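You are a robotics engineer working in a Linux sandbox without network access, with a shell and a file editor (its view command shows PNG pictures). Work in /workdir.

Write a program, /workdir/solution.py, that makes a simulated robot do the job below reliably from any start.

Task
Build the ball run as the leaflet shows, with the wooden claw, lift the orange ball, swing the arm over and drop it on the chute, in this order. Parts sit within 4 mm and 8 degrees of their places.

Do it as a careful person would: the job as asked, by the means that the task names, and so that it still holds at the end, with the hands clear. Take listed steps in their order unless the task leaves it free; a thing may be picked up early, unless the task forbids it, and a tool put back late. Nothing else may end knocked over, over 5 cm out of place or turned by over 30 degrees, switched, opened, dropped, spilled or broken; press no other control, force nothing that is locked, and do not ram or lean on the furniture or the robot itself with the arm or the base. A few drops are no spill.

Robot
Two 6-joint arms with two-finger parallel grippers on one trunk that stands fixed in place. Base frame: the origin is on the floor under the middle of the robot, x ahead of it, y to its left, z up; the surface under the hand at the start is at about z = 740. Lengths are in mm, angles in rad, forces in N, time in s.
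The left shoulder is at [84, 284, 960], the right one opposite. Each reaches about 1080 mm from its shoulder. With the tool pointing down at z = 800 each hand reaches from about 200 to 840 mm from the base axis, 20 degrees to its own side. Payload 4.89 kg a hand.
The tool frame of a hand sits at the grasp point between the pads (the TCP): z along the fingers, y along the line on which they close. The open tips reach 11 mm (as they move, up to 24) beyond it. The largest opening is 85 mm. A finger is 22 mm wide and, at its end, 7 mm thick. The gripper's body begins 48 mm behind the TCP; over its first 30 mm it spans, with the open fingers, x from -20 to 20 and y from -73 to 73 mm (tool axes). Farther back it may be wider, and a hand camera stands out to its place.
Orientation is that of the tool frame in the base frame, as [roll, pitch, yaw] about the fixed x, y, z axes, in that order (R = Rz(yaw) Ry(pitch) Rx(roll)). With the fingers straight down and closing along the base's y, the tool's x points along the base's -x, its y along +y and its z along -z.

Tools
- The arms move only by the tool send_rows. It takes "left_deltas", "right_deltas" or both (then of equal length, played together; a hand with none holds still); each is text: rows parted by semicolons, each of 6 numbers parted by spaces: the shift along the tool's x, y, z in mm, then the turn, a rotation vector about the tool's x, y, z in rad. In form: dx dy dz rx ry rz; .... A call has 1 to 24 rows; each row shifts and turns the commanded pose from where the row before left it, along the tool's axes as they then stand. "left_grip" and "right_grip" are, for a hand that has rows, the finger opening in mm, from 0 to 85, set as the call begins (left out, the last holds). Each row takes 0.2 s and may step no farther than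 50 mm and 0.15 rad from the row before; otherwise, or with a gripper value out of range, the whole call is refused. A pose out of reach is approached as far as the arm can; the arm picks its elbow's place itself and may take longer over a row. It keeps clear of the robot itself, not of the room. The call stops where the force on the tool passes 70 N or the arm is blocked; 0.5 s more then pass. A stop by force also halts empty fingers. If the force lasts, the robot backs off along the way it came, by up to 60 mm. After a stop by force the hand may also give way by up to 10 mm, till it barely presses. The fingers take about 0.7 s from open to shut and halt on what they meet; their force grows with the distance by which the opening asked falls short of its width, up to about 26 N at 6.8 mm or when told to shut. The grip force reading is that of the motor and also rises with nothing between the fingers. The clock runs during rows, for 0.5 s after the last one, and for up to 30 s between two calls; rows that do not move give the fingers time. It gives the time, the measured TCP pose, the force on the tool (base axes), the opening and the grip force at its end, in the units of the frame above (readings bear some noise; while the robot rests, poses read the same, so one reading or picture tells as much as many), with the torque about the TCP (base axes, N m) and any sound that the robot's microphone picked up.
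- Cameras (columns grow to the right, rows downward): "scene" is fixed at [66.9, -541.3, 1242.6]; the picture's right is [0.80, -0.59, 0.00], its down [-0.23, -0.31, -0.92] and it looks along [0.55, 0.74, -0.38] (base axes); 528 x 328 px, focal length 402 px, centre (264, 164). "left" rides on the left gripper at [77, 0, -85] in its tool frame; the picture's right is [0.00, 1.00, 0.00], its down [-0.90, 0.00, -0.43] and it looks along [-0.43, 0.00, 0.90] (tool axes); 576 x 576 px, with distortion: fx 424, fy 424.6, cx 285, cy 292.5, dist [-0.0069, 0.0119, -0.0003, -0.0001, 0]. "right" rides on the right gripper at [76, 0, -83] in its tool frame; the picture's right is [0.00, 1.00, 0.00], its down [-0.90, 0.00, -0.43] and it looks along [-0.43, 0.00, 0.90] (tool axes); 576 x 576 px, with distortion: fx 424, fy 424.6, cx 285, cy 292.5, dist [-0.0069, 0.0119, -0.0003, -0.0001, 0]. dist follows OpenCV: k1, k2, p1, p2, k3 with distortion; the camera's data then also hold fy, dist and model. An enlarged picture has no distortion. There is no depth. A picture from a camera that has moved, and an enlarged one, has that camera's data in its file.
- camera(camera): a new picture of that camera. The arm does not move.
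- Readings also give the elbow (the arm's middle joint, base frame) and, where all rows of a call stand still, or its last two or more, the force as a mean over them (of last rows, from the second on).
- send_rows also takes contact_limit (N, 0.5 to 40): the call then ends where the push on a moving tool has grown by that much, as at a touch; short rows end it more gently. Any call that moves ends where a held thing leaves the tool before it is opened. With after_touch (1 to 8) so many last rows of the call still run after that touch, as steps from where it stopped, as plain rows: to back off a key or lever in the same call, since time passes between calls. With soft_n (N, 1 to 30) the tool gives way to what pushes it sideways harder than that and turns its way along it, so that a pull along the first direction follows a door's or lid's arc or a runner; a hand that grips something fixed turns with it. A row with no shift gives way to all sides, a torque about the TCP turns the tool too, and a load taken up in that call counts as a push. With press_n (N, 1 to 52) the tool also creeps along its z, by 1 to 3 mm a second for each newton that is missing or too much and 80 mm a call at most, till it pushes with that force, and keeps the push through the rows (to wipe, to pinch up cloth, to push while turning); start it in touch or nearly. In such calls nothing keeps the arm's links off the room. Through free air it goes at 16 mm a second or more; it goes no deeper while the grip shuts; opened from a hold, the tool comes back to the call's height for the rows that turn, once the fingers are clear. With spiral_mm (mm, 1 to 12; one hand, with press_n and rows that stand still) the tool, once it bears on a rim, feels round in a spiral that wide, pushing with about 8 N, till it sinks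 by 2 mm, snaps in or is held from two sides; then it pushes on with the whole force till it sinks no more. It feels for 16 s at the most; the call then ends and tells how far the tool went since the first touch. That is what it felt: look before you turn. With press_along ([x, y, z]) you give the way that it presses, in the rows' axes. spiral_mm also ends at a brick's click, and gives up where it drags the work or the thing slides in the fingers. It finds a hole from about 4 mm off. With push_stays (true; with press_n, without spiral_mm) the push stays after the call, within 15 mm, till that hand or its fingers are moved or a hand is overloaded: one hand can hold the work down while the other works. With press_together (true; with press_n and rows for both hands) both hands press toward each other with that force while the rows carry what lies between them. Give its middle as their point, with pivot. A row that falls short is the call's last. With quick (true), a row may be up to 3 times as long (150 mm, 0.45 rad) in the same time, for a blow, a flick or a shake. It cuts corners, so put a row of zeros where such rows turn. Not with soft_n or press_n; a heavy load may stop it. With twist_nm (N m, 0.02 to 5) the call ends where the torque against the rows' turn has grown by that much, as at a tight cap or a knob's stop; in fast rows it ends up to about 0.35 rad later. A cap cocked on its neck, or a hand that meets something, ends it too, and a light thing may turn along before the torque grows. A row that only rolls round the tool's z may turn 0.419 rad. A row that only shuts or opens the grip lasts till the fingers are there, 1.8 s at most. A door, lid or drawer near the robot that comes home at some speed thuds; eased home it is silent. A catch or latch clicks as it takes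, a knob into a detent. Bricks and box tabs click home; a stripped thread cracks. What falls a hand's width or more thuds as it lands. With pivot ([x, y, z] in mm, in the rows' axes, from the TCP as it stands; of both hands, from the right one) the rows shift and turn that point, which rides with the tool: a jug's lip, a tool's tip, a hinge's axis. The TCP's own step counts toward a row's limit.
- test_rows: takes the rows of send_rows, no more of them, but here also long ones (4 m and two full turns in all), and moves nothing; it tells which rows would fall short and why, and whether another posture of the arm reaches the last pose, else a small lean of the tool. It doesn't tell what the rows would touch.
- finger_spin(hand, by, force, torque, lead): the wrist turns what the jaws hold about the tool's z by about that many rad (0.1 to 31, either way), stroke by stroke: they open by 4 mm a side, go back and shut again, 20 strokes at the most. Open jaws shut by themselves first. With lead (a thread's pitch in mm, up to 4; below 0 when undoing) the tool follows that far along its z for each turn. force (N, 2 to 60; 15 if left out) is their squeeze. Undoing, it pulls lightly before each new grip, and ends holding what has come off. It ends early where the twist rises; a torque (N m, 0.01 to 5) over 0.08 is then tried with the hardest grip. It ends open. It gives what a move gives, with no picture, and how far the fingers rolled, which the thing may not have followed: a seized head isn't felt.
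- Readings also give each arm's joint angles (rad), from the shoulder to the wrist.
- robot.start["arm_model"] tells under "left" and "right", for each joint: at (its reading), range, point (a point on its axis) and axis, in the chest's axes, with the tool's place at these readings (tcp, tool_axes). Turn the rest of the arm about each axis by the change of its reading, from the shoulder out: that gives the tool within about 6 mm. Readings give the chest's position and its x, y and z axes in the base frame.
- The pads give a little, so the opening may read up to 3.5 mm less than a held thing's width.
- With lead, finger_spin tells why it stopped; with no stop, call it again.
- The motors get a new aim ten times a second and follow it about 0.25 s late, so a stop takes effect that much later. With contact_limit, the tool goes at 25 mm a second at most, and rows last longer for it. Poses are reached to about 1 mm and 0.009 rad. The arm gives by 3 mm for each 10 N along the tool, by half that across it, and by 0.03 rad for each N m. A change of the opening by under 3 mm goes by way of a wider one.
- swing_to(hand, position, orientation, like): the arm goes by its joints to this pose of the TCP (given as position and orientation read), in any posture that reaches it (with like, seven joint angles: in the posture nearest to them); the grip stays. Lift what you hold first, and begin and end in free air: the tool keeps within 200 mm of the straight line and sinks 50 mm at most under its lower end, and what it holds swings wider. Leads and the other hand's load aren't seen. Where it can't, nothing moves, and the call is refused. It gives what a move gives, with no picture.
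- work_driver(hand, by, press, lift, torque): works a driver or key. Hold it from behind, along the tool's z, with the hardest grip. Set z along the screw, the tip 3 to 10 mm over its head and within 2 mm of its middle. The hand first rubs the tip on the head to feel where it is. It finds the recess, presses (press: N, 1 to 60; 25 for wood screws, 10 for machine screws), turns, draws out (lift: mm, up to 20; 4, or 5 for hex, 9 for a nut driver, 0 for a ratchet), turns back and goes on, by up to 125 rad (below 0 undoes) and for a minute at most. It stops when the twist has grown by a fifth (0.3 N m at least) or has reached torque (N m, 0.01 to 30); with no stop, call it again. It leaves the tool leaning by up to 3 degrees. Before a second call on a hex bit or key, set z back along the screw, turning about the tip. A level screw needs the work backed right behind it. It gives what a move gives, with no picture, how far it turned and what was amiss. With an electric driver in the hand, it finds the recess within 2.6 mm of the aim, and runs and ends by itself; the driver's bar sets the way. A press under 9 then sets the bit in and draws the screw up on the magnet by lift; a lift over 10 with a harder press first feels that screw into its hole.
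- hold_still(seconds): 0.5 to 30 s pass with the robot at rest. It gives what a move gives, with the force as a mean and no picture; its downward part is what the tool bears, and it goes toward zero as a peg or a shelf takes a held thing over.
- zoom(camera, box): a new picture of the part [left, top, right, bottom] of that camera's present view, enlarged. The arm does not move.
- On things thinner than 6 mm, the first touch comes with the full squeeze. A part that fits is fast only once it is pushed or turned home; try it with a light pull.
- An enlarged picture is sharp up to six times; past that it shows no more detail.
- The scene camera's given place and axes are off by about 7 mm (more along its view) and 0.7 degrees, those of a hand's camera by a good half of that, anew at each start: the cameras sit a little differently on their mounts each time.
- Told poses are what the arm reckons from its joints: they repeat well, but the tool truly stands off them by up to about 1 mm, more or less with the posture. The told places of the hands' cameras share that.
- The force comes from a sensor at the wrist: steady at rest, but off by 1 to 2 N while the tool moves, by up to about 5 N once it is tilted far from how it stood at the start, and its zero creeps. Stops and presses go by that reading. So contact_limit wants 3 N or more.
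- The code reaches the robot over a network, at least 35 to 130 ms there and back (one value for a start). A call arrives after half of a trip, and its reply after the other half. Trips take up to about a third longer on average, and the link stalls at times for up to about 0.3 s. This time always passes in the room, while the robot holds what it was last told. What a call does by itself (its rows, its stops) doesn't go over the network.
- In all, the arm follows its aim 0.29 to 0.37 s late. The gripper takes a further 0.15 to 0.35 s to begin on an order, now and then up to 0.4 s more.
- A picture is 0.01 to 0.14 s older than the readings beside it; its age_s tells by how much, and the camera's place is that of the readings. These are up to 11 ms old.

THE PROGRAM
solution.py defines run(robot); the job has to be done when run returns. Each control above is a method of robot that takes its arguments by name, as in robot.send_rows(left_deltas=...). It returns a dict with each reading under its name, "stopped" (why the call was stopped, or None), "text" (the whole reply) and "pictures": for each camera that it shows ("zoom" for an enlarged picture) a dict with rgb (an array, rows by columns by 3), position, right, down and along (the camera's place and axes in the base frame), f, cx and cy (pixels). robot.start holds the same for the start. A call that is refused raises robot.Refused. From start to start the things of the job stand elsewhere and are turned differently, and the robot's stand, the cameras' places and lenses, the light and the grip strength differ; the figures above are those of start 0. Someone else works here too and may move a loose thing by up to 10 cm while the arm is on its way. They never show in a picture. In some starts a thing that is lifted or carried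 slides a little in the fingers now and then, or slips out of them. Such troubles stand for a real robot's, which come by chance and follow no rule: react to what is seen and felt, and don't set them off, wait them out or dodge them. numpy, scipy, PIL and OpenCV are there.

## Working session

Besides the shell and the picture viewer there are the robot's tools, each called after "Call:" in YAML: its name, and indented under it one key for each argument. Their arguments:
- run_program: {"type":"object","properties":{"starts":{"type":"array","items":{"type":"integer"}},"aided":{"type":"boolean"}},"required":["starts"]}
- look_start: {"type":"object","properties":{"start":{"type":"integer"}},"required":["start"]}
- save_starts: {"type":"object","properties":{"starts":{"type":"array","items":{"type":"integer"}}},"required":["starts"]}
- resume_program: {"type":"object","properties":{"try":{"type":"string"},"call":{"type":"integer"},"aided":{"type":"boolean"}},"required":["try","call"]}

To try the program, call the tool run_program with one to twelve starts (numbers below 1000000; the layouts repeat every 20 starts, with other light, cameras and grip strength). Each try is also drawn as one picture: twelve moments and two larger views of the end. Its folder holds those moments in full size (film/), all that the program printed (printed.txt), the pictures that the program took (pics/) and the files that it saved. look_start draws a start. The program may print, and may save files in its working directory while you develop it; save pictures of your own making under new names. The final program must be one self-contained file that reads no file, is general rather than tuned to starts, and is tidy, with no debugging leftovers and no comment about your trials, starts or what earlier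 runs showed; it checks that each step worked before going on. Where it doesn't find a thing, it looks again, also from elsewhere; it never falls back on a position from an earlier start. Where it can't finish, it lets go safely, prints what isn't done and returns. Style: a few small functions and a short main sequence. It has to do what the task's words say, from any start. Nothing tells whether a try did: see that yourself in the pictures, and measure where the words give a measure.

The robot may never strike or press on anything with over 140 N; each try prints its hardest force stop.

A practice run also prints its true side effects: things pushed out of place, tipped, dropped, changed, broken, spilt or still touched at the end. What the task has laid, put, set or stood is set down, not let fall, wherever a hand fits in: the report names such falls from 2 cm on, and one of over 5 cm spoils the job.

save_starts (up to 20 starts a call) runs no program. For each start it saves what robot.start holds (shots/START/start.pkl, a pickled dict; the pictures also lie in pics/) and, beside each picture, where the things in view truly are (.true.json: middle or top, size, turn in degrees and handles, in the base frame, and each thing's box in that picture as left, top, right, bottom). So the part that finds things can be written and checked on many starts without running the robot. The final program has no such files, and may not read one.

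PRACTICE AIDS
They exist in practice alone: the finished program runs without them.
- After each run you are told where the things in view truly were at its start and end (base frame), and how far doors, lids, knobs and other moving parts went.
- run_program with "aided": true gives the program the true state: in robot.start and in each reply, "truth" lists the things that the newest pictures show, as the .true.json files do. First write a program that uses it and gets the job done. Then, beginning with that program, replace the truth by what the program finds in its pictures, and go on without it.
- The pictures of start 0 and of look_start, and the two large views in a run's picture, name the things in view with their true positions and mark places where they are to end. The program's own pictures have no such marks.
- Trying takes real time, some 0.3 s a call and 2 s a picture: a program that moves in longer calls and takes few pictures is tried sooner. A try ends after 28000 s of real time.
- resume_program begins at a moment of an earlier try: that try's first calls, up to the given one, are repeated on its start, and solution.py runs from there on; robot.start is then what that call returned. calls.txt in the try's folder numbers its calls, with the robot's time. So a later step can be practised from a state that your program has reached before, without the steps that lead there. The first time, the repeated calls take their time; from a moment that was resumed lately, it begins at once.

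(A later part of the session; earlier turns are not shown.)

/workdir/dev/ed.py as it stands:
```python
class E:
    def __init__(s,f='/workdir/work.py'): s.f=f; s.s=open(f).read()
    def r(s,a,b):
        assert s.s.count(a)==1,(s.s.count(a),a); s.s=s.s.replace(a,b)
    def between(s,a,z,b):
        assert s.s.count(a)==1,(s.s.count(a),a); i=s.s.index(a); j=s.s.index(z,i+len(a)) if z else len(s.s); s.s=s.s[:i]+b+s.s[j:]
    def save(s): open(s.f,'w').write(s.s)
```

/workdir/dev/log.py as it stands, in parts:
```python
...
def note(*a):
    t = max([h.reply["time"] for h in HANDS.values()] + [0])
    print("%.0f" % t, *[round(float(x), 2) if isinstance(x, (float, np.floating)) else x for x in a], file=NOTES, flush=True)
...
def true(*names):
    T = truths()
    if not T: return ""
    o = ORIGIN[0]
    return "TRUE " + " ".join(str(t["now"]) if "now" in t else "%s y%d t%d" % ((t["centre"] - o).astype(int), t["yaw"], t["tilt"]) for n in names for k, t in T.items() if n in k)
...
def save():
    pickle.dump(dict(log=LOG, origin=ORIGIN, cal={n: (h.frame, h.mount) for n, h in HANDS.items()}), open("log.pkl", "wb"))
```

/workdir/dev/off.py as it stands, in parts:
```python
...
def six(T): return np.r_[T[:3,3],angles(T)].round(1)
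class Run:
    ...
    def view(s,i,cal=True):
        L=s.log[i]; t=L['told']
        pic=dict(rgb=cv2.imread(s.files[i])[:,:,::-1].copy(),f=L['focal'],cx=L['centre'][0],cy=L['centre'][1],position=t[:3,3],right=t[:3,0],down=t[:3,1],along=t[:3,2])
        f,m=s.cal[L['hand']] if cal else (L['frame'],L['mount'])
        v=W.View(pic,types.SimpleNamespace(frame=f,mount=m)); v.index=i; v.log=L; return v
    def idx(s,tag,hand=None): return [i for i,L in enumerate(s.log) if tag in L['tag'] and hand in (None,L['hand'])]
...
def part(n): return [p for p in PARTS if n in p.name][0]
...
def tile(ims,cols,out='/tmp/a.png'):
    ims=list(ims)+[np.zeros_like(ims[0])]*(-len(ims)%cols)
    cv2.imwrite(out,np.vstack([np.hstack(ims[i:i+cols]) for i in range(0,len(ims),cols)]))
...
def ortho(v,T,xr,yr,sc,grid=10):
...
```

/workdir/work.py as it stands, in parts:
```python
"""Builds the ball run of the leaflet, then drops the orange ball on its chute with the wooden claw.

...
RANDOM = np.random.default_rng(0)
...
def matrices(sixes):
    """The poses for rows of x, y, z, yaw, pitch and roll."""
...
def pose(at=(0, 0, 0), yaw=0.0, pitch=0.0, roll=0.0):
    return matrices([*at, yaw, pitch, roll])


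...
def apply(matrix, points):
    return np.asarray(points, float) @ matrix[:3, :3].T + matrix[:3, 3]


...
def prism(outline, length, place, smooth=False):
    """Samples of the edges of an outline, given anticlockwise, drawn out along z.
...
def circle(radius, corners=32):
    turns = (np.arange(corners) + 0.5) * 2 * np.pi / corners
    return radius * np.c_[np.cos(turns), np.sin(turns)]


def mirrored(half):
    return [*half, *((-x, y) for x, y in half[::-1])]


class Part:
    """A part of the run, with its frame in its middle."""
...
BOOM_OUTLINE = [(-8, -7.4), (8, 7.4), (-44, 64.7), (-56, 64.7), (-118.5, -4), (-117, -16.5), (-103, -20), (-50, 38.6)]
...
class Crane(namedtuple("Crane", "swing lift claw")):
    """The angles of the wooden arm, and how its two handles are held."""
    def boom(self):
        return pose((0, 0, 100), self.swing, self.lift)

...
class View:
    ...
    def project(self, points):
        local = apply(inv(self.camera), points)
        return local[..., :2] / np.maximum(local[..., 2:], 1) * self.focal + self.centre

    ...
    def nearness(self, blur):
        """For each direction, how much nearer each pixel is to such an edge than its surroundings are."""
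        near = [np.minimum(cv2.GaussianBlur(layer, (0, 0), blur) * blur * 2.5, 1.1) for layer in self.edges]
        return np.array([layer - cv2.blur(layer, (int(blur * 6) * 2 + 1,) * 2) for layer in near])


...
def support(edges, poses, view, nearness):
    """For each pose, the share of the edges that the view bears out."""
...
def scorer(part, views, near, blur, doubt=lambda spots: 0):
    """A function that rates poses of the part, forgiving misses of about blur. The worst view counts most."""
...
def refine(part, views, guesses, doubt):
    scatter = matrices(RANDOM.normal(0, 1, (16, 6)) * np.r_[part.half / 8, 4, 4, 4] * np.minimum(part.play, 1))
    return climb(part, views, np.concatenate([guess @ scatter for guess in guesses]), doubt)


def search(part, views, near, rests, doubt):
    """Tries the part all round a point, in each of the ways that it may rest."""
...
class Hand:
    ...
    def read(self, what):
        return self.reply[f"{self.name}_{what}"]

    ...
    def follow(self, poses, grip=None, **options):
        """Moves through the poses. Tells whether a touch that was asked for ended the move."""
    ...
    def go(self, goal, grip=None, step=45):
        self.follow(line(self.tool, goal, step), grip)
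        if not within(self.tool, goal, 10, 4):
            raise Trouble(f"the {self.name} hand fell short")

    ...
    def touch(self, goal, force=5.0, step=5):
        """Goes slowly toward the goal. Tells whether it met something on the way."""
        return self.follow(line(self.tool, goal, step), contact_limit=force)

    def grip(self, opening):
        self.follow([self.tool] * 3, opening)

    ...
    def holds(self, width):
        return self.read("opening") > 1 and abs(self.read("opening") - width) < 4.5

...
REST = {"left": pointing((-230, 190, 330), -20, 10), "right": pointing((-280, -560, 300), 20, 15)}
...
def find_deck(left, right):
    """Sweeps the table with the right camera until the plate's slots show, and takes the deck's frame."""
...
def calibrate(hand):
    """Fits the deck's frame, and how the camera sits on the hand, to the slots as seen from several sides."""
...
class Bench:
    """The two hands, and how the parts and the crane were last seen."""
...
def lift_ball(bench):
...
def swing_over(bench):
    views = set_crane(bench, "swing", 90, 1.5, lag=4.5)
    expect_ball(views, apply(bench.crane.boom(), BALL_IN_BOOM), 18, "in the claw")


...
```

View /tmp/a.png

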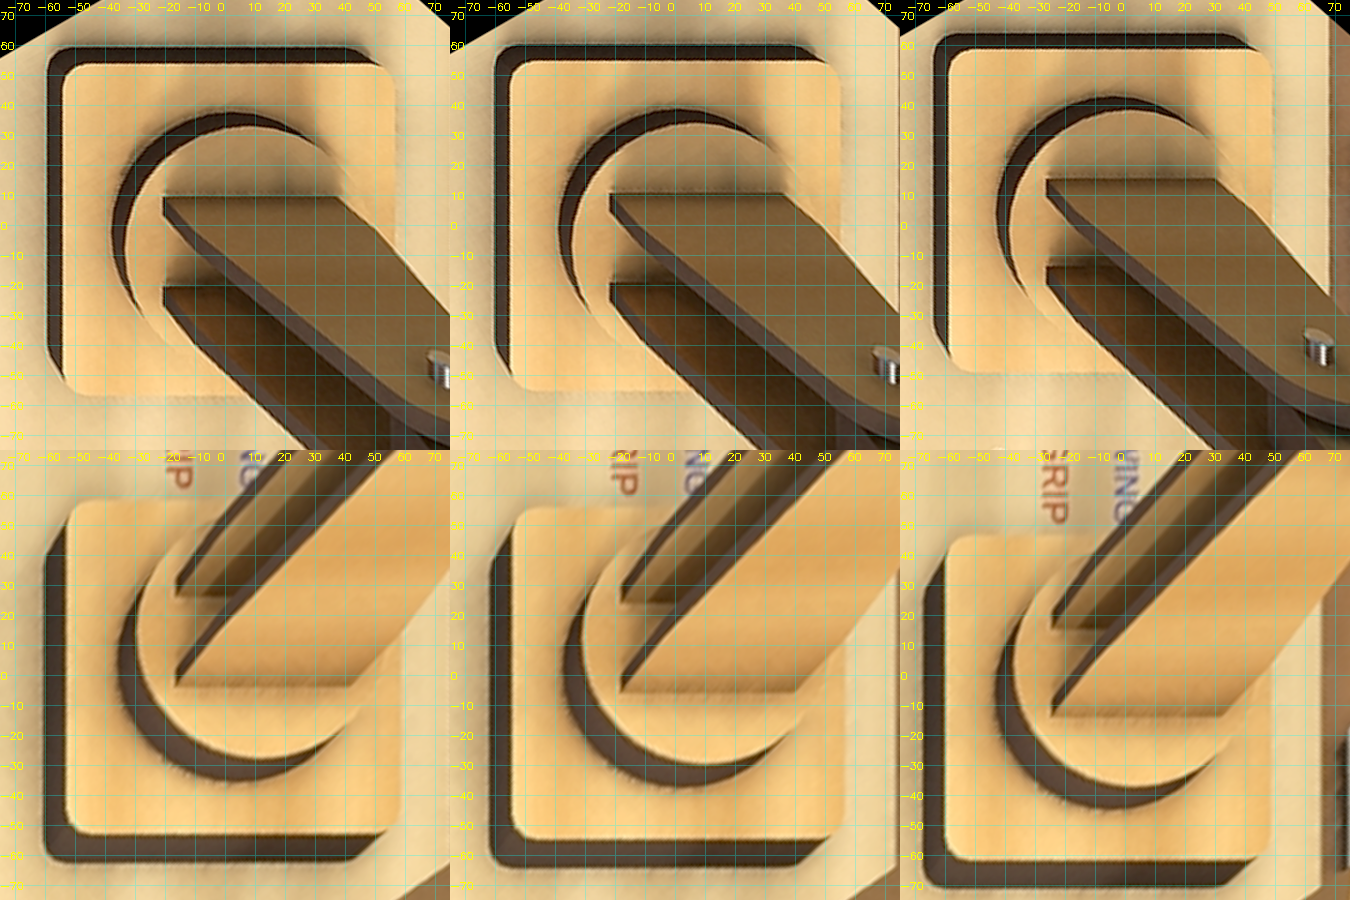

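View /tmp/b.png

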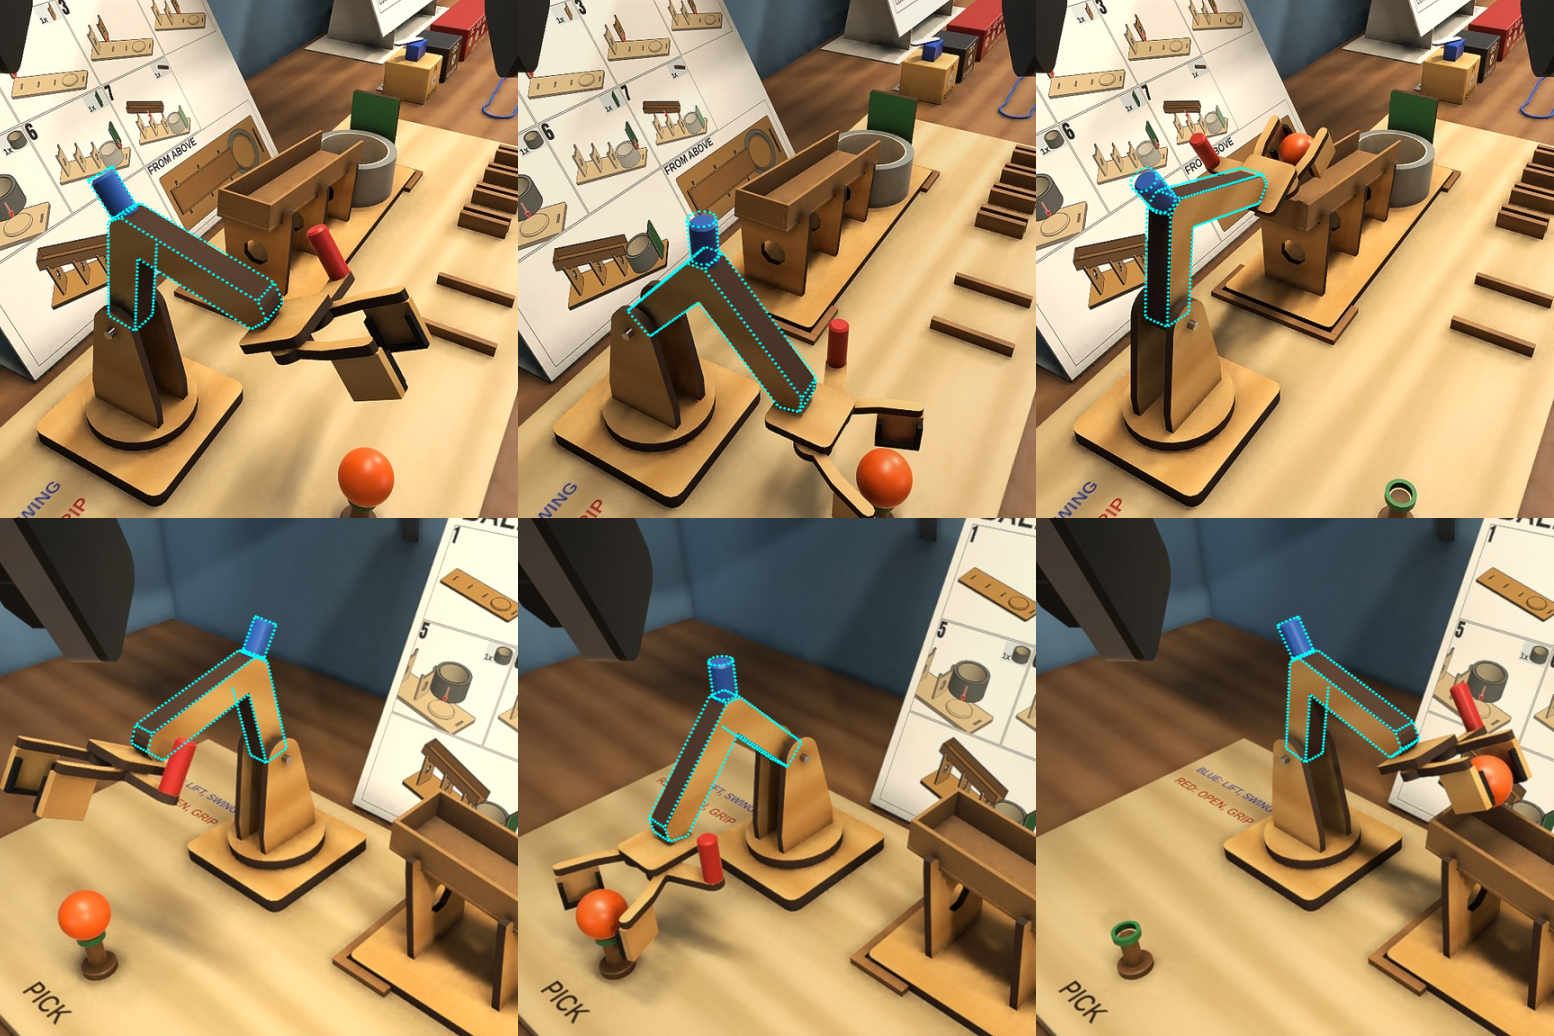

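```bash
cd /workdir && cat > /tmp/q3.py <<'E'
import sys; sys.path.insert(0,'/workdir/dev')
from off import *
sq=mirrored([(48,-55),(55,-48),(55,48),(48,55)])
FOOT=Part("foot",pose((0,0,6)),[prism(mirrored([(55,-55),(55,55)]),12,pose()),prism(circle(36.1),9,pose((0,0,11)),True)])
for s in (0,21,42,46,47,51,52):
    R=Run('runs/013_start%d'%s); I=R.idx('read_crane','left')
    err=[R.origin-R.cal[h][0][:3,3] for h in ('left','right')]
    print(s,'L',err[0].round(1),'R',err[1].round(1))
    for i in I[:2]:
        m=refine(FOOT,[R.view(i),R.view(i+1)],[FOOT.place],lambda s:0)
        print('    ',round(m.support,2),six(m.pose@inv(FOOT.place)))
R=Run('runs/013_start46')
B=Crane(.3,.7,21.4).boom(); B2=Crane(0,33.6,.7).boom()
tile([ortho(R.view(i),b@pose((0,0,z)),(-200,-80),(-65,55),3.5) for i,b in ((89,B),(90,B)) for z in (-20,-26,-29)]+[ortho(R.view(85),B2@pose((0,0,z)),(-200,-80),(-65,55),3.5) for z in (-20,-26,-29)],3)
E
python3 /tmp/q3.py
```

```text
0 L [-0.2  0.4 -1.7] R [-0.7 -0.5  1. ]
     0.24 [ 0.   0.5 -0.3  0.  -0.1  0. ]
     0.23 [-0.1  0.4 -0.1  0.   0.1 -0.2]
21 L [-1.3  1.8 -1.1] R [-1.4  1.9 -0.2]
     0.22 [-0.2  0.2 -0.5  0.  -0.   0.1]
     0.2 [-0.2  0.4 -0.6  0.3  0.1  0.1]
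42 L [ 1.3 -0.8 -0.3] R [ 1.3  0.6 -0.2]
     0.21 [ 1.   0.  -0.5 -0.  -0.3 -0.4]
     0.2 [ 1.2 -0.3 -0.5 -0.2 -0.3 -0.6]
46 L [ 0.3 -0.2 -0.3] R [-0.9 -0.8 -1.4]
     0.22 [ 0.2  0.   0.4  0.  -0.3 -0.1]
     0.21 [-0.2 -0.2  0.8  0.   0.  -0. ]
47 L [ 1.   0.3 -0.3] R [-0.4  0.2  0.5]
     0.24 [-0.9  0.1  0.4  0.1 -0.   0.2]
     0.23 [-0.9  0.1  0.4  0.2 -0.2  0.1]
51 L [-0.7 -1.5 -0.6] R [-0.6 -0.3  0.6]
     0.24 [-0.3  0.3  0.1  0.1 -0.2  0. ]
     0.23 [-0.3  0.   0.1  0.2  0.1 -0. ]
52 L [-0.   1.4 -1.9] R [-0.1  1.1  1.3]
     0.18 [ 1.1 -1.4 -2.2 -0.1 -1.1 -0.9]
     0.19 [ 1.9 -0.6 -1.5  0.7 -3.2  0.3]
```

View /tmp/a.png

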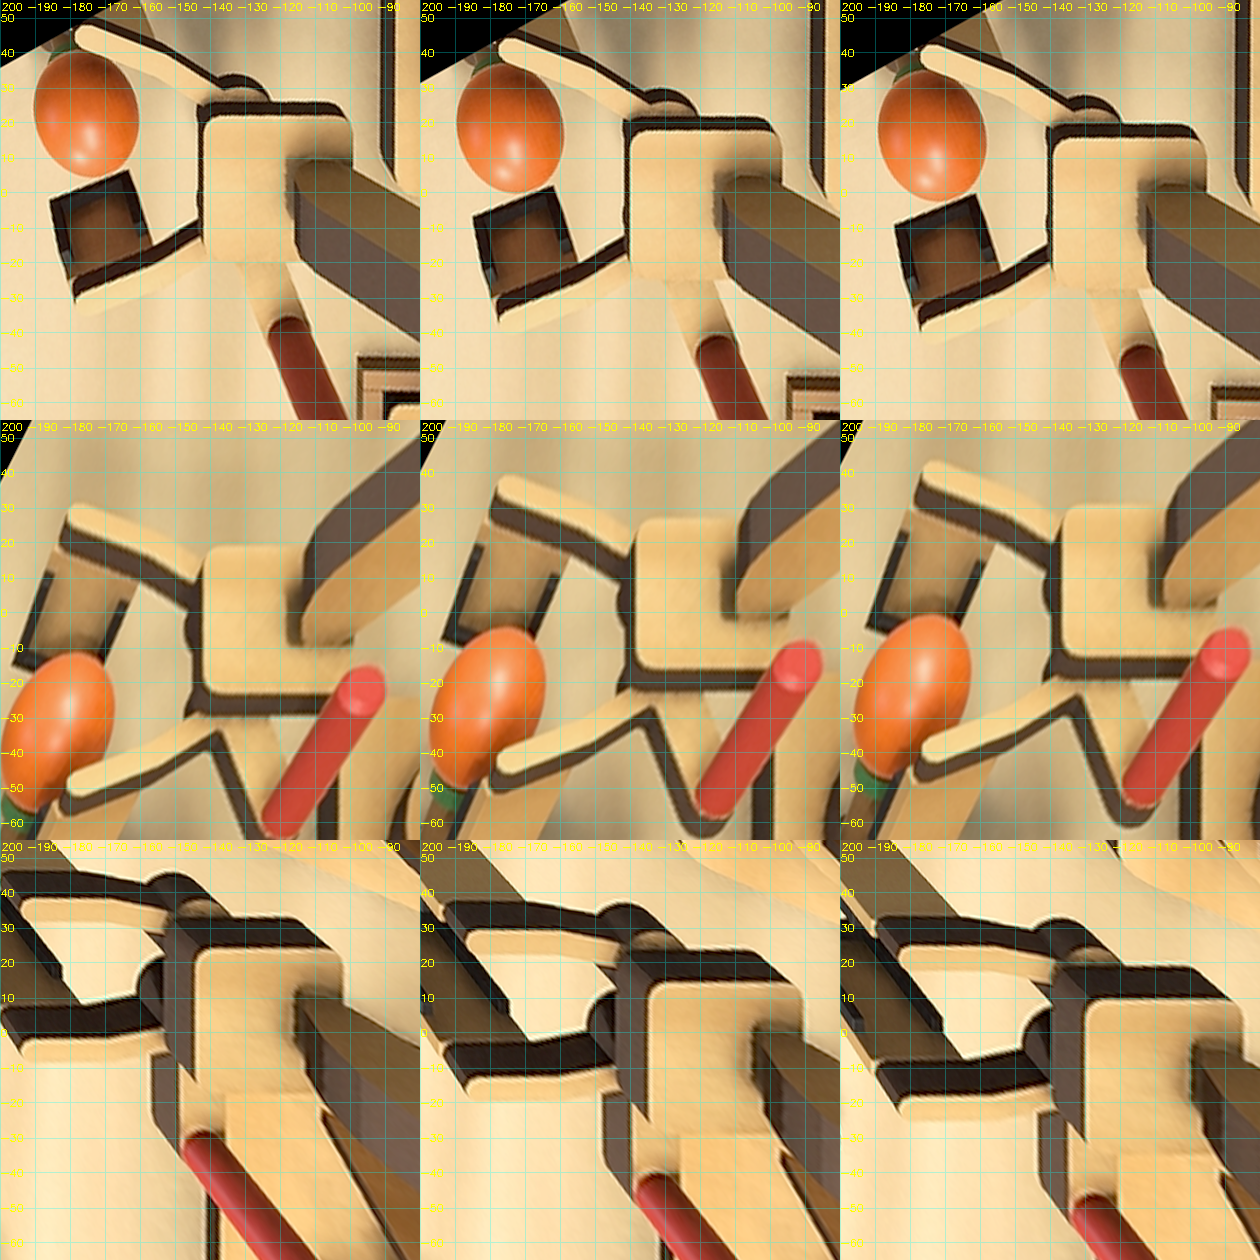

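```bash
cd /workdir && cat > /tmp/q4.py <<'E'
import sys; sys.path.insert(0,'/workdir/dev')
from off import *
D=[]; middle=np.array([-60,-60,130])
for s in (0,21,42,46,47,51,52):
    R=Run('runs/013_start%d'%s)
    for i in R.idx('read_crane','left'):
        T={**R.log[i]['truth'],**R.log[i+1]['truth']}
        st=Crane(*[[t['now'] for k,t in T.items() if n in k and 'now' in t][0] for n in ('turret','boom','wooden claw')])
        V=[R.view(i),R.view(i+1)]
        D.append((s,st,[(v,v.nearness(1.2)) for v in V]))
        for v in V: del v.edges
D=D[::1]
def block(x,y,z): return prism([(x[0],y[0]),(x[1],y[0]),(x[1],y[1]),(x[0],y[1])],z[1]-z[0],pose((0,0,np.mean(z))))
def boom(p): return np.concatenate([prism(np.reshape(p[:16],(8,2)),p[16],pose(roll=90)),prism(circle(8,16),p[17],pose((-50,0,p[18])),True),block(p[19:21],(-p[21],p[21]),p[22:24])])
def lever(p): return np.concatenate([prism(circle(6.5,16),33,pose((p[0],p[1],-11.5)),True),block(p[2:4],p[4:6],p[6:8]),block((-p[8],p[8]),(-39,-9),p[9:11])])
def tune(make,p,frame):
    def f(p):
        e=make(p); return np.mean([support(e,frame(st)[None],*vf)[0] for s,st,VF in D[::2] for vf in VF])*len(e)**.5
    p=np.array(p,float); b=f(p); p0=p.copy(); print(b/len(make(p))**.5)
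    for d in (1,1,.5,.5):
        for k in range(len(p)):
            for sg in (1,-1):
                q=p.copy(); q[k]+=sg*d; c=f(q)
                if c>b: p,b=q,c; break
    print(b/len(make(p))**.5,p,'\n',p-p0); return p
pb=tune(boom,[*np.ravel(BOOM_OUTLINE),18,25,78.5,-141,-99,21,-27.5,-21.5],Crane.boom)
pl=tune(lever,[0,-39,-56,-29,-6.5,-.5,-61,-28.5,6,-34.5,-28.5],Crane.lever)
eb,el=boom(pb),lever(pl); E=[]
for s,st,VF in D:
    def best(e,fr,S):
        sh=np.array([support(e,np.array([fr(x) for x in S]),*vf) for vf in VF]); return S[sh.mean(0).argmax()]
    a=best(eb,Crane.boom,[Crane(st[0]+u,st[1]+v,0) for u,v in product(np.arange(-2.5,2.6,.25),repeat=2)])
    a=best(el,Crane.lever,[a._replace(claw=c) for c in np.arange(-2,25,.5)])
    E.append(np.subtract(a,st))
E=np.array(E); print(E.mean(0),E.std(0),np.abs(E).max(0))
E
python3 /tmp/q4.py
```

```text
0.23796864
0.3185779 [  -7.5   -7.4    7.     7.9  -44.5   64.7  -55.5   64.7 -117.5   -5.  -118.5  -14.  -103.   -20.   -50.    38.6   18.    25.    76.  -141.5 -100.5   21.   -28.   -22. ] 
 [ 0.5  0.  -1.   0.5 -0.5  0.   0.5  0.   1.  -1.  -1.5  2.5  0.   0.   0.   0.   0.   0.  -2.5 -0.5 -1.5  0.  -0.5 -0.5]
0.09261409
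0.17010692 [ -0.5 -39.  -56.5 -28.5  -4.   -0.5 -61.  -29.    7.  -35.  -29. ] 
 [-0.5  0.  -0.5  0.5  2.5  0.   0.  -0.5  1.  -0.5 -0.5]
[-0.13 -0.    0.57] [0.2  0.15 0.65] [0.75 0.25 2.7 ]
```

```bash
cd /workdir && cp work.py dev/work_013.py && cat > /tmp/e.py <<'E'
import sys; sys.path.insert(0,'/workdir/dev')
from ed import E
e=E()
e.r('''def mirrored(half):''','''def block(x, y, z):
    """The edges of a box, given by its ranges."""
    return prism([(x[0], y[0]), (x[1], y[0]), (x[1], y[1]), (x[0], y[1])], np.ptp(z), pose((0, 0, np.mean(z))))


def mirrored(half):''')
e.between('BOOM_OUTLINE = ','BOOM_BOXES =','''BOOM_OUTLINE = [(-7.5, -7.4), (7, 7.9), (-44.5, 64.7), (-55.5, 64.7), (-117.5, -5), (-118.5, -14), (-103, -20), (-50, 38.6)]
BOOM = Part("boom", None, [prism(BOOM_OUTLINE, 18, pose(roll=90)), prism(circle(8, 16), 25, pose((-50, 0, 77)), True),
                           block((-141.5, -100.5), (-21, 21), (-28, -22))])
LEVER = Part("jaw with the red handle", None, [prism(circle(6.5, 16), 33, pose((0, -39, -11.5)), True),
                                               block((-7, 7), (-39, -9), (-35, -29)),
                                               block((-56.5, -28.5), (-4, -0.5), (-61, -29))])
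''')
e.r('''        if not hand.touch(handle(start)):
            hand.grip(0)
        if hand.holds(width):
            steps = int(np.abs(np.subtract(goal, start)).max() / 3) + 3
            hand.follow([handle(Crane(*state)) for state in np.linspace(start, goal, steps)], contact_limit=15)
''','''        if not hand.touch(handle(start)):
            note(" before", six(inv(handle(start)) @ hand.tool), hand.read("contact_force"), hand.read("wrist_torque"))
            hand.follow([hand.tool] * 12, 0, soft_n=1)
            note(" shut", six(inv(handle(start)) @ hand.tool), hand.read("contact_force"), hand.read("wrist_torque"), true("turret", "boom", "wooden claw"))
        if hand.holds(width):
            given_way = pose((hand.tool - handle(start))[:3, 3])
            states = np.linspace(start, goal, int(np.abs(np.subtract(goal, start)).max() / 3) + 3)
            hand.follow([given_way @ handle(Crane(*state)) for state in states], contact_limit=15)
            note(" after", six(inv(handle(goal)) @ hand.tool))
''')
e.save()
E
python3 /tmp/e.py; cat > dev/t4.py <<'E'
def run(robot):
    try:
        bench = Bench(robot); find_deck(*bench.hands)
        for hand, other in permutations(bench.hands[::-1]):
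            other.go(REST[other.name]); calibrate(hand)
        lift_ball(bench); swing_over(bench); note("DONE")
    except Trouble as e: note("GAVE UP", e); print(e)
    finally: save()
E
cat work.py dev/log.py dev/t4.py > solution.py
cat > dev/n.sh <<'E'
#!/bin/bash
# n.sh notesfile [pattern] : compact notes
grep -a "${2:-.}" $1/notes.txt | sed 's/np.float64//g;s/Crane//;s/swing=//;s/lift=//;s/claw=//;s/[(),]//g;s/  */ /g;s/\[ /[/g;s/ \]/]/g;s/; the c[a-z ]*/ /;s/the force on the tool changed by as much as was asked/TOUCH/' | cut -c1-${3:-170}
E
chmod +x dev/n.sh
```

```text
(no output)
```

Call:
run_program:
  starts: [52,21,51]
  aided: true

```text
start 52: the program ran to its end; ended at 48 s after 31 calls; force stops 0; side effects: none; picture: runs/014_start52/film.png
truly, at the start (base frame, mm): tall trestle middle [530.0, -255.0, 802.0], turned 0.0 degrees; middle trestle middle [530.0, -310.0, 797.0], turned 0.0 degrees; short trestle middle [530.0, -200.0, 793.0], turned 0.0 degrees; long card chute middle [539.0, -89.0, 773.0], turned -125.0 degrees; cloth tape roll middle [492.0, 393.0, 775.0], turned -157.0 degrees; green backstop middle [530.0, -365.0, 803.0], turned 0.0 degrees; wooden claw middle [548.0, 149.0, 910.0], turned to 0.0 degrees (shut 0.0, open 22.0); orange ball middle [515.0, 180.0, 804.0], turned 90.0 degrees; claw finger middle [533.0, 198.0, 910.0], turned to 0.0 degrees (shut 0.0, open 22.0); arm boom middle [645.0, 180.0, 905.0], turned to 34.8 degrees (shut 0.0, open 35.0); arm turret middle [685.0, 180.0, 796.0], turned to 0.0 degrees (shut 0.0, open 90.0); course plate middle [685.0, -110.0, 761.0], turned -90.0 degrees; purple t-shirt middle [868.0, -350.0, 1085.0], its own corners (two of the hem, then the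 upper outer ends) [[919.0, -361.0, 1052.0], [913.0, -324.0, 1051.0], [841.0, -291.0, 1051.0], [874.0, -462.0, 1057.0]], the middle of its top edge [819.0, -363.0, 1051.0], 17% lying open; arm deck middle [610.0, -20.0, 765.0], turned -90.0 degrees
truly, at the end (base frame, mm): tall trestle middle [530.0, -255.0, 802.0], turned 0.0 degrees; middle trestle middle [530.0, -310.0, 797.0], turned 0.0 degrees; short trestle middle [530.0, -200.0, 793.0], turned 0.0 degrees; long card chute middle [539.0, -89.0, 773.0], turned -125.0 degrees; cloth tape roll middle [492.0, 393.0, 775.0], turned -157.0 degrees; green backstop middle [530.0, -365.0, 803.0], turned 0.0 degrees; wooden claw middle [548.0, 149.0, 910.0], turned to 0.0 degrees (shut 0.0, open 22.0); orange ball middle [515.0, 180.0, 804.0], turned 90.0 degrees; arm deck middle [610.0, -20.0, 765.0], turned -90.0 degrees; course plate middle [685.0, -110.0, 761.0], turned -90.0 degrees; claw finger middle [533.0, 198.0, 910.0], turned to 0.0 degrees (shut 0.0, open 22.0); arm boom middle [645.0, 180.0, 905.0], turned to 34.8 degrees (shut 0.0, open 35.0); arm turret middle [685.0, 180.0, 796.0], turned to 0.0 degrees (shut 0.0, open 90.0)
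truly, parts that move: wooden claw turns from 0 (shut) to 22 (open) degrees: 0 at the start, 0 to 0 on the way, 0 at the end; claw finger turns from 0 (shut) to 22 (open) degrees: 0 at the start, 0 to 0 on the way, 0 at the end; arm boom turns from 0 (shut) to 35 (open) degrees: 34.8 at the start, 34.8 to 34.8 on the way, 34.8 at the end; arm turret turns from 0 (shut) to 90 (open) degrees: 0 at the start, 0 to 0 on the way, 0 at the end
the right hand fell short

start 21: the program ran to its end; ended at 52 s after 31 calls; force stops 0; side effects: none; picture: runs/014_start21/film.png
truly, at the start (base frame, mm): tall trestle middle [680.0, -355.0, 802.0], turned 0.0 degrees; middle trestle middle [680.0, -410.0, 797.0], turned 0.0 degrees; short trestle middle [680.0, -300.0, 793.0], turned 0.0 degrees; long card chute middle [680.0, -173.0, 773.0], turned 87.0 degrees; cloth tape roll middle [565.0, 15.0, 772.0], turned -163.0 degrees; green backstop middle [680.0, -465.0, 803.0], turned 0.0 degrees; wooden claw middle [698.0, 50.0, 910.0], turned to 0.0 degrees (shut 0.0, open 22.0); orange ball middle [665.0, 80.0, 804.0], turned 90.0 degrees; claw finger middle [683.0, 98.0, 910.0], turned to 0.0 degrees (shut 0.0, open 22.0); arm boom middle [795.0, 80.0, 905.0], turned to 34.8 degrees (shut 0.0, open 35.0)
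truly, at the end (base frame, mm): tall trestle middle [680.0, -355.0, 802.0], turned 0.0 degrees; middle trestle middle [680.0, -410.0, 797.0], turned 0.0 degrees; short trestle middle [680.0, -300.0, 793.0], turned 0.0 degrees; long card chute middle [680.0, -173.0, 773.0], turned 87.0 degrees; cloth tape roll middle [565.0, 15.0, 772.0], turned -163.0 degrees; green backstop middle [680.0, -465.0, 803.0], turned 0.0 degrees; wooden claw middle [698.0, 50.0, 910.0], turned to 0.0 degrees (shut 0.0, open 22.0); orange ball middle [665.0, 80.0, 804.0], turned 90.0 degrees; arm deck middle [760.0, -120.0, 765.0], turned -90.0 degrees; course plate middle [835.0, -210.0, 761.0], turned -90.0 degrees; claw finger middle [683.0, 98.0, 910.0], turned to 0.0 degrees (shut 0.0, open 22.0); arm boom middle [795.0, 80.0, 905.0], turned to 34.8 degrees (shut 0.0, open 35.0); arm turret middle [835.0, 80.0, 796.0], turned to 0.0 degrees (shut 0.0, open 90.0)
truly, parts that move: wooden claw turns from 0 (shut) to 22 (open) degrees: 0 at the start, 0 to 0 on the way, 0 at the end; claw finger turns from 0 (shut) to 22 (open) degrees: 0 at the start, 0 to 0 on the way, 0 at the end; arm boom turns from 0 (shut) to 35 (open) degrees: 34.8 at the start, 34.8 to 34.8 on the way, 34.8 at the end; arm turret turns from 0 (shut) to 90 (open) degrees: 0 at the start, 0 to 0 on the way, 0 at the end
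the right hand fell short

start 51: the program ran to its end; ended at 50 s after 31 calls; force stops 0; side effects: none; picture: runs/014_start51/film.png
truly, at the start (base frame, mm): tall trestle middle [580.0, -255.0, 802.0], turned 0.0 degrees; middle trestle middle [580.0, -310.0, 797.0], turned 0.0 degrees; short trestle middle [580.0, -200.0, 793.0], turned 0.0 degrees; long card chute middle [479.0, 179.0, 759.0], turned -87.0 degrees; cloth tape roll middle [608.0, 312.0, 778.0], turned 8.0 degrees; green backstop middle [580.0, -365.0, 803.0], turned 0.0 degrees; wooden claw middle [598.0, 149.0, 910.0], turned to 0.0 degrees (shut 0.0, open 22.0); orange ball middle [565.0, 180.0, 804.0], turned 90.0 degrees; claw finger middle [583.0, 198.0, 910.0], turned to 0.0 degrees (shut 0.0, open 22.0); arm boom middle [695.0, 180.0, 905.0], turned to 34.8 degrees (shut 0.0, open 35.0); purple t-shirt middle [918.0, -350.0, 1085.0], its own corners (two of the hem, then the upper outer ends) [[969.0, -361.0, 1052.0], [963.0, -324.0, 1051.0], [891.0, -291.0, 1051.0], [924.0, -461.0, 1057.0]], the middle of its top edge [870.0, -363.0, 1051.0], 17% lying open; arm turret middle [735.0, 180.0, 796.0], turned to 0.0 degrees (shut 0.0, open 90.0); orange t-shirt middle [912.0, 401.0, 1085.0], its own corners (two of the hem, then the upper outer ends) [[885.0, 443.0, 1051.0], [922.0, 404.0, 1051.0], [888.0, 292.0, 1051.0], [878.0, 370.0, 1051.0]], the middle of its top edge [897.0, 379.0, 1120.0], 16% lying open; course plate middle [735.0, -110.0, 761.0], turned -90.0 degrees; arm deck middle [660.0, -20.0, 765.0], turned -90.0 degrees
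truly, at the end (base frame, mm): tall trestle middle [580.0, -255.0, 802.0], turned 0.0 degrees; middle trestle middle [580.0, -310.0, 797.0], turned 0.0 degrees; short trestle middle [580.0, -200.0, 793.0], turned 0.0 degrees; long card chute middle [479.0, 179.0, 759.0], turned -87.0 degrees; cloth tape roll middle [608.0, 312.0, 778.0], turned 8.0 degrees; green backstop middle [580.0, -365.0, 803.0], turned 0.0 degrees; wooden claw middle [598.0, 149.0, 910.0], turned to 0.0 degrees (shut 0.0, open 22.0); orange ball middle [565.0, 180.0, 804.0], turned 90.0 degrees; arm deck middle [660.0, -20.0, 765.0], turned -90.0 degrees; course plate middle [735.0, -110.0, 761.0], turned -90.0 degrees; claw finger middle [583.0, 198.0, 910.0], turned to 0.0 degrees (shut 0.0, open 22.0); arm boom middle [695.0, 180.0, 905.0], turned to 34.8 degrees (shut 0.0, open 35.0); arm turret middle [735.0, 180.0, 796.0], turned to 0.0 degrees (shut 0.0, open 90.0)
truly, parts that move: wooden claw turns from 0 (shut) to 22 (open) degrees: 0 at the start, 0 to 0 on the way, 0 at the end; claw finger turns from 0 (shut) to 22 (open) degrees: 0 at the start, 0 to 0 on the way, 0 at the end; arm boom turns from 0 (shut) to 35 (open) degrees: 34.8 at the start, 34.8 to 34.8 on the way, 34.8 at the end; arm turret turns from 0 (shut) to 90 (open) degrees: 0 at the start, 0 to 0 on the way, 0 at the end
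the right hand fell short
```

```bash
cd /workdir && cat > /tmp/q5.py <<'E'
import sys,re; sys.path.insert(0,'/workdir/dev')
from off import *
ims=[]
for s in (0,43,48,52):
    R=Run('runs/013_start%d'%s); a,b=R.view(9),R.view(10)
    def plane(x0,t): return pose((x0,0,-14),0,t)@np.array([[0,0,-1,0],[-1,0,0,0],[0,1,0,0],[0,0,0,1.]])
    G=np.stack([*np.meshgrid(np.arange(50,350,2.),np.arange(20,160,2.))],-1); G=np.insert(G,2,0,axis=-1)
    def w(v,T):
        uv=v.project(apply(T,G)).astype(np.float32); return cv2.remap(v.rgb.mean(2).astype(np.float32),uv[...,0],uv[...,1],1).ravel()
    c,x0,t=max((np.corrcoef(w(a,plane(x,t)),w(b,plane(x,t)))[0,1],x,t) for x in range(85,135,2) for t in range(5,45,1))
    print(s,c,x0,t); ims.append(ortho(b,plane(x0,t),(-120,480),(-20,360),1.1,50))
tile(ims,2)
for s in (43,44,46,0):
    R=Run('runs/013_start%d'%s); name=None
    for l in open(R.dir+'/notes.txt'):
        m=re.search(r'inspect (\D+) \d',l)
        if m: name=m[1]
        m=re.search(r'glance (\d+) (\S+) .* was \[(.*?)\]',l)
        if m and 'pick' in R.log[int(m[1])]['tag']:
            i=int(m[1]); at=matrices(np.array(m[3].split(),float)); p=part(name)
            S=[scorer(p,[R.view(i+k)],at[:3,3],1.5) for k in (0,1)]
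            off=np.array([pose((*(RANDOM.uniform(8,60)*np.array([np.cos(a),np.sin(a)])),0))@at for a in RANDOM.uniform(0,6.3,200)])
            f=np.maximum(S[0](off),S[1](off))
            print(s,name,m[2],[round(float(x(at)),2) for x in S],np.percentile(f,(50,90,97)).round(2))
E
python3 /tmp/q5.py
```

```text
0 0.4601004079385956 107 5
43 0.49884672752037534 95 5
48 0.42820585743640155 89 5
52 0.561821324618398 99 5
43 tall trestle 0.4 [0.42, 0.18] [0.02 0.07 0.14]
43 middle trestle 0.42 [0.42, 0.27] [0.02 0.09 0.19]
43 short trestle 0.42 [0.38, 0.24] [0.01 0.07 0.19]
43 tape roll 0.27 [0.5, 0.43] [0.01 0.05 0.09]
43 tape roll 0.19 [0.31, 0.3] [0.01 0.04 0.07]
43 backstop 0.5 [0.49, 0.26] [0.02 0.13 0.22]
43 chute 0.11 [0.23, 0.07] [0.01 0.07 0.14]
43 chute 0.12 [0.23, 0.07] [0.01 0.08 0.12]
43 chute 0.11 [0.23, 0.06] [0.01 0.07 0.15]
43 chute 0.12 [0.17, 0.02] [0.02 0.08 0.12]
43 chute 0.11 [0.23, 0.07] [0.01 0.09 0.14]
43 chute 0.12 [0.22, 0.05] [0.01 0.1  0.16]
43 chute 0.12 [0.22, 0.06] [0.01 0.06 0.13]
43 chute 0.08 [0.18, 0.03] [0.02 0.08 0.15]
43 chute 0.13 [0.23, 0.06] [0.01 0.08 0.14]
44 tall trestle 0.4 [0.39, 0.26] [0.02 0.09 0.16]
44 middle trestle 0.38 [0.38, 0.29] [0.01 0.1  0.19]
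44 short trestle 0.42 [0.38, 0.31] [0.02 0.09 0.14]
44 tape roll 0.0 [-0.02, -0.01] [0.01 0.03 0.05]
44 tape roll 0.43 [0.42, 0.46] [0.01 0.04 0.07]
44 tape roll 0.43 [0.43, 0.43] [0.01 0.05 0.06]
44 backstop 0.42 [0.42, 0.31] [0.01 0.15 0.23]
44 chute 0.17 [0.21, 0.18] [0.02 0.08 0.12]
44 chute 0.2 [0.21, 0.15] [0.02 0.09 0.13]
44 chute 0.23 [0.21, 0.19] [0.02 0.08 0.12]
44 chute 0.21 [0.21, 0.16] [0.02 0.07 0.13]
44 chute 0.23 [0.21, 0.18] [0.02 0.08 0.12]
44 chute 0.23 [0.21, 0.21] [0.02 0.06 0.13]
44 chute 0.18 [0.22, 0.16] [0.01 0.08 0.13]
44 chute 0.19 [0.21, 0.16] [0.02 0.08 0.13]
44 chute 0.2 [0.21, 0.18] [0.02 0.09 0.14]
46 tall trestle 0.39 [0.45, 0.15] [0.02 0.12 0.18]
46 middle trestle 0.4 [0.45, 0.15] [0.02 0.08 0.18]
46 short trestle 0.38 [0.4, 0.17] [0.02 0.09 0.17]
46 tape roll 0.51 [0.54, 0.56] [0.01 0.05 0.08]
46 tape roll 0.41 [0.48, 0.48] [0.01 0.04 0.1 ]
46 backstop 0.47 [0.48, 0.15] [0.02 0.16 0.21]
46 chute 0.19 [0.31, 0.14] [0.02 0.1  0.17]
46 chute 0.13 [0.0, -0.02] [0.01 0.05 0.06]
46 chute 0.23 [0.37, 0.2] [0.02 0.11 0.23]
0 tall trestle 0.39 [0.4, 0.28] [0.01 0.08 0.16]
0 middle trestle 0.38 [0.4, 0.31] [0.02 0.09 0.15]
0 short trestle 0.39 [0.39, 0.27] [0.02 0.07 0.16]
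0 tape roll 0.24 [0.38, 0.38] [0.01 0.05 0.07]
0 tape roll 0.19 [0.39, 0.26] [0.01 0.04 0.07]
0 tape roll 0.22 [0.26, 0.35] [0.01 0.05 0.07]
0 backstop 0.47 [0.43, 0.39] [0.01 0.15 0.23]
0 chute 0.31 [0.4, 0.19] [0.02 0.14 0.26]
0 chute 0.31 [0.42, 0.21] [0.02 0.16 0.26]
0 chute 0.33 [0.4, 0.27] [0.02 0.14 0.23]
```

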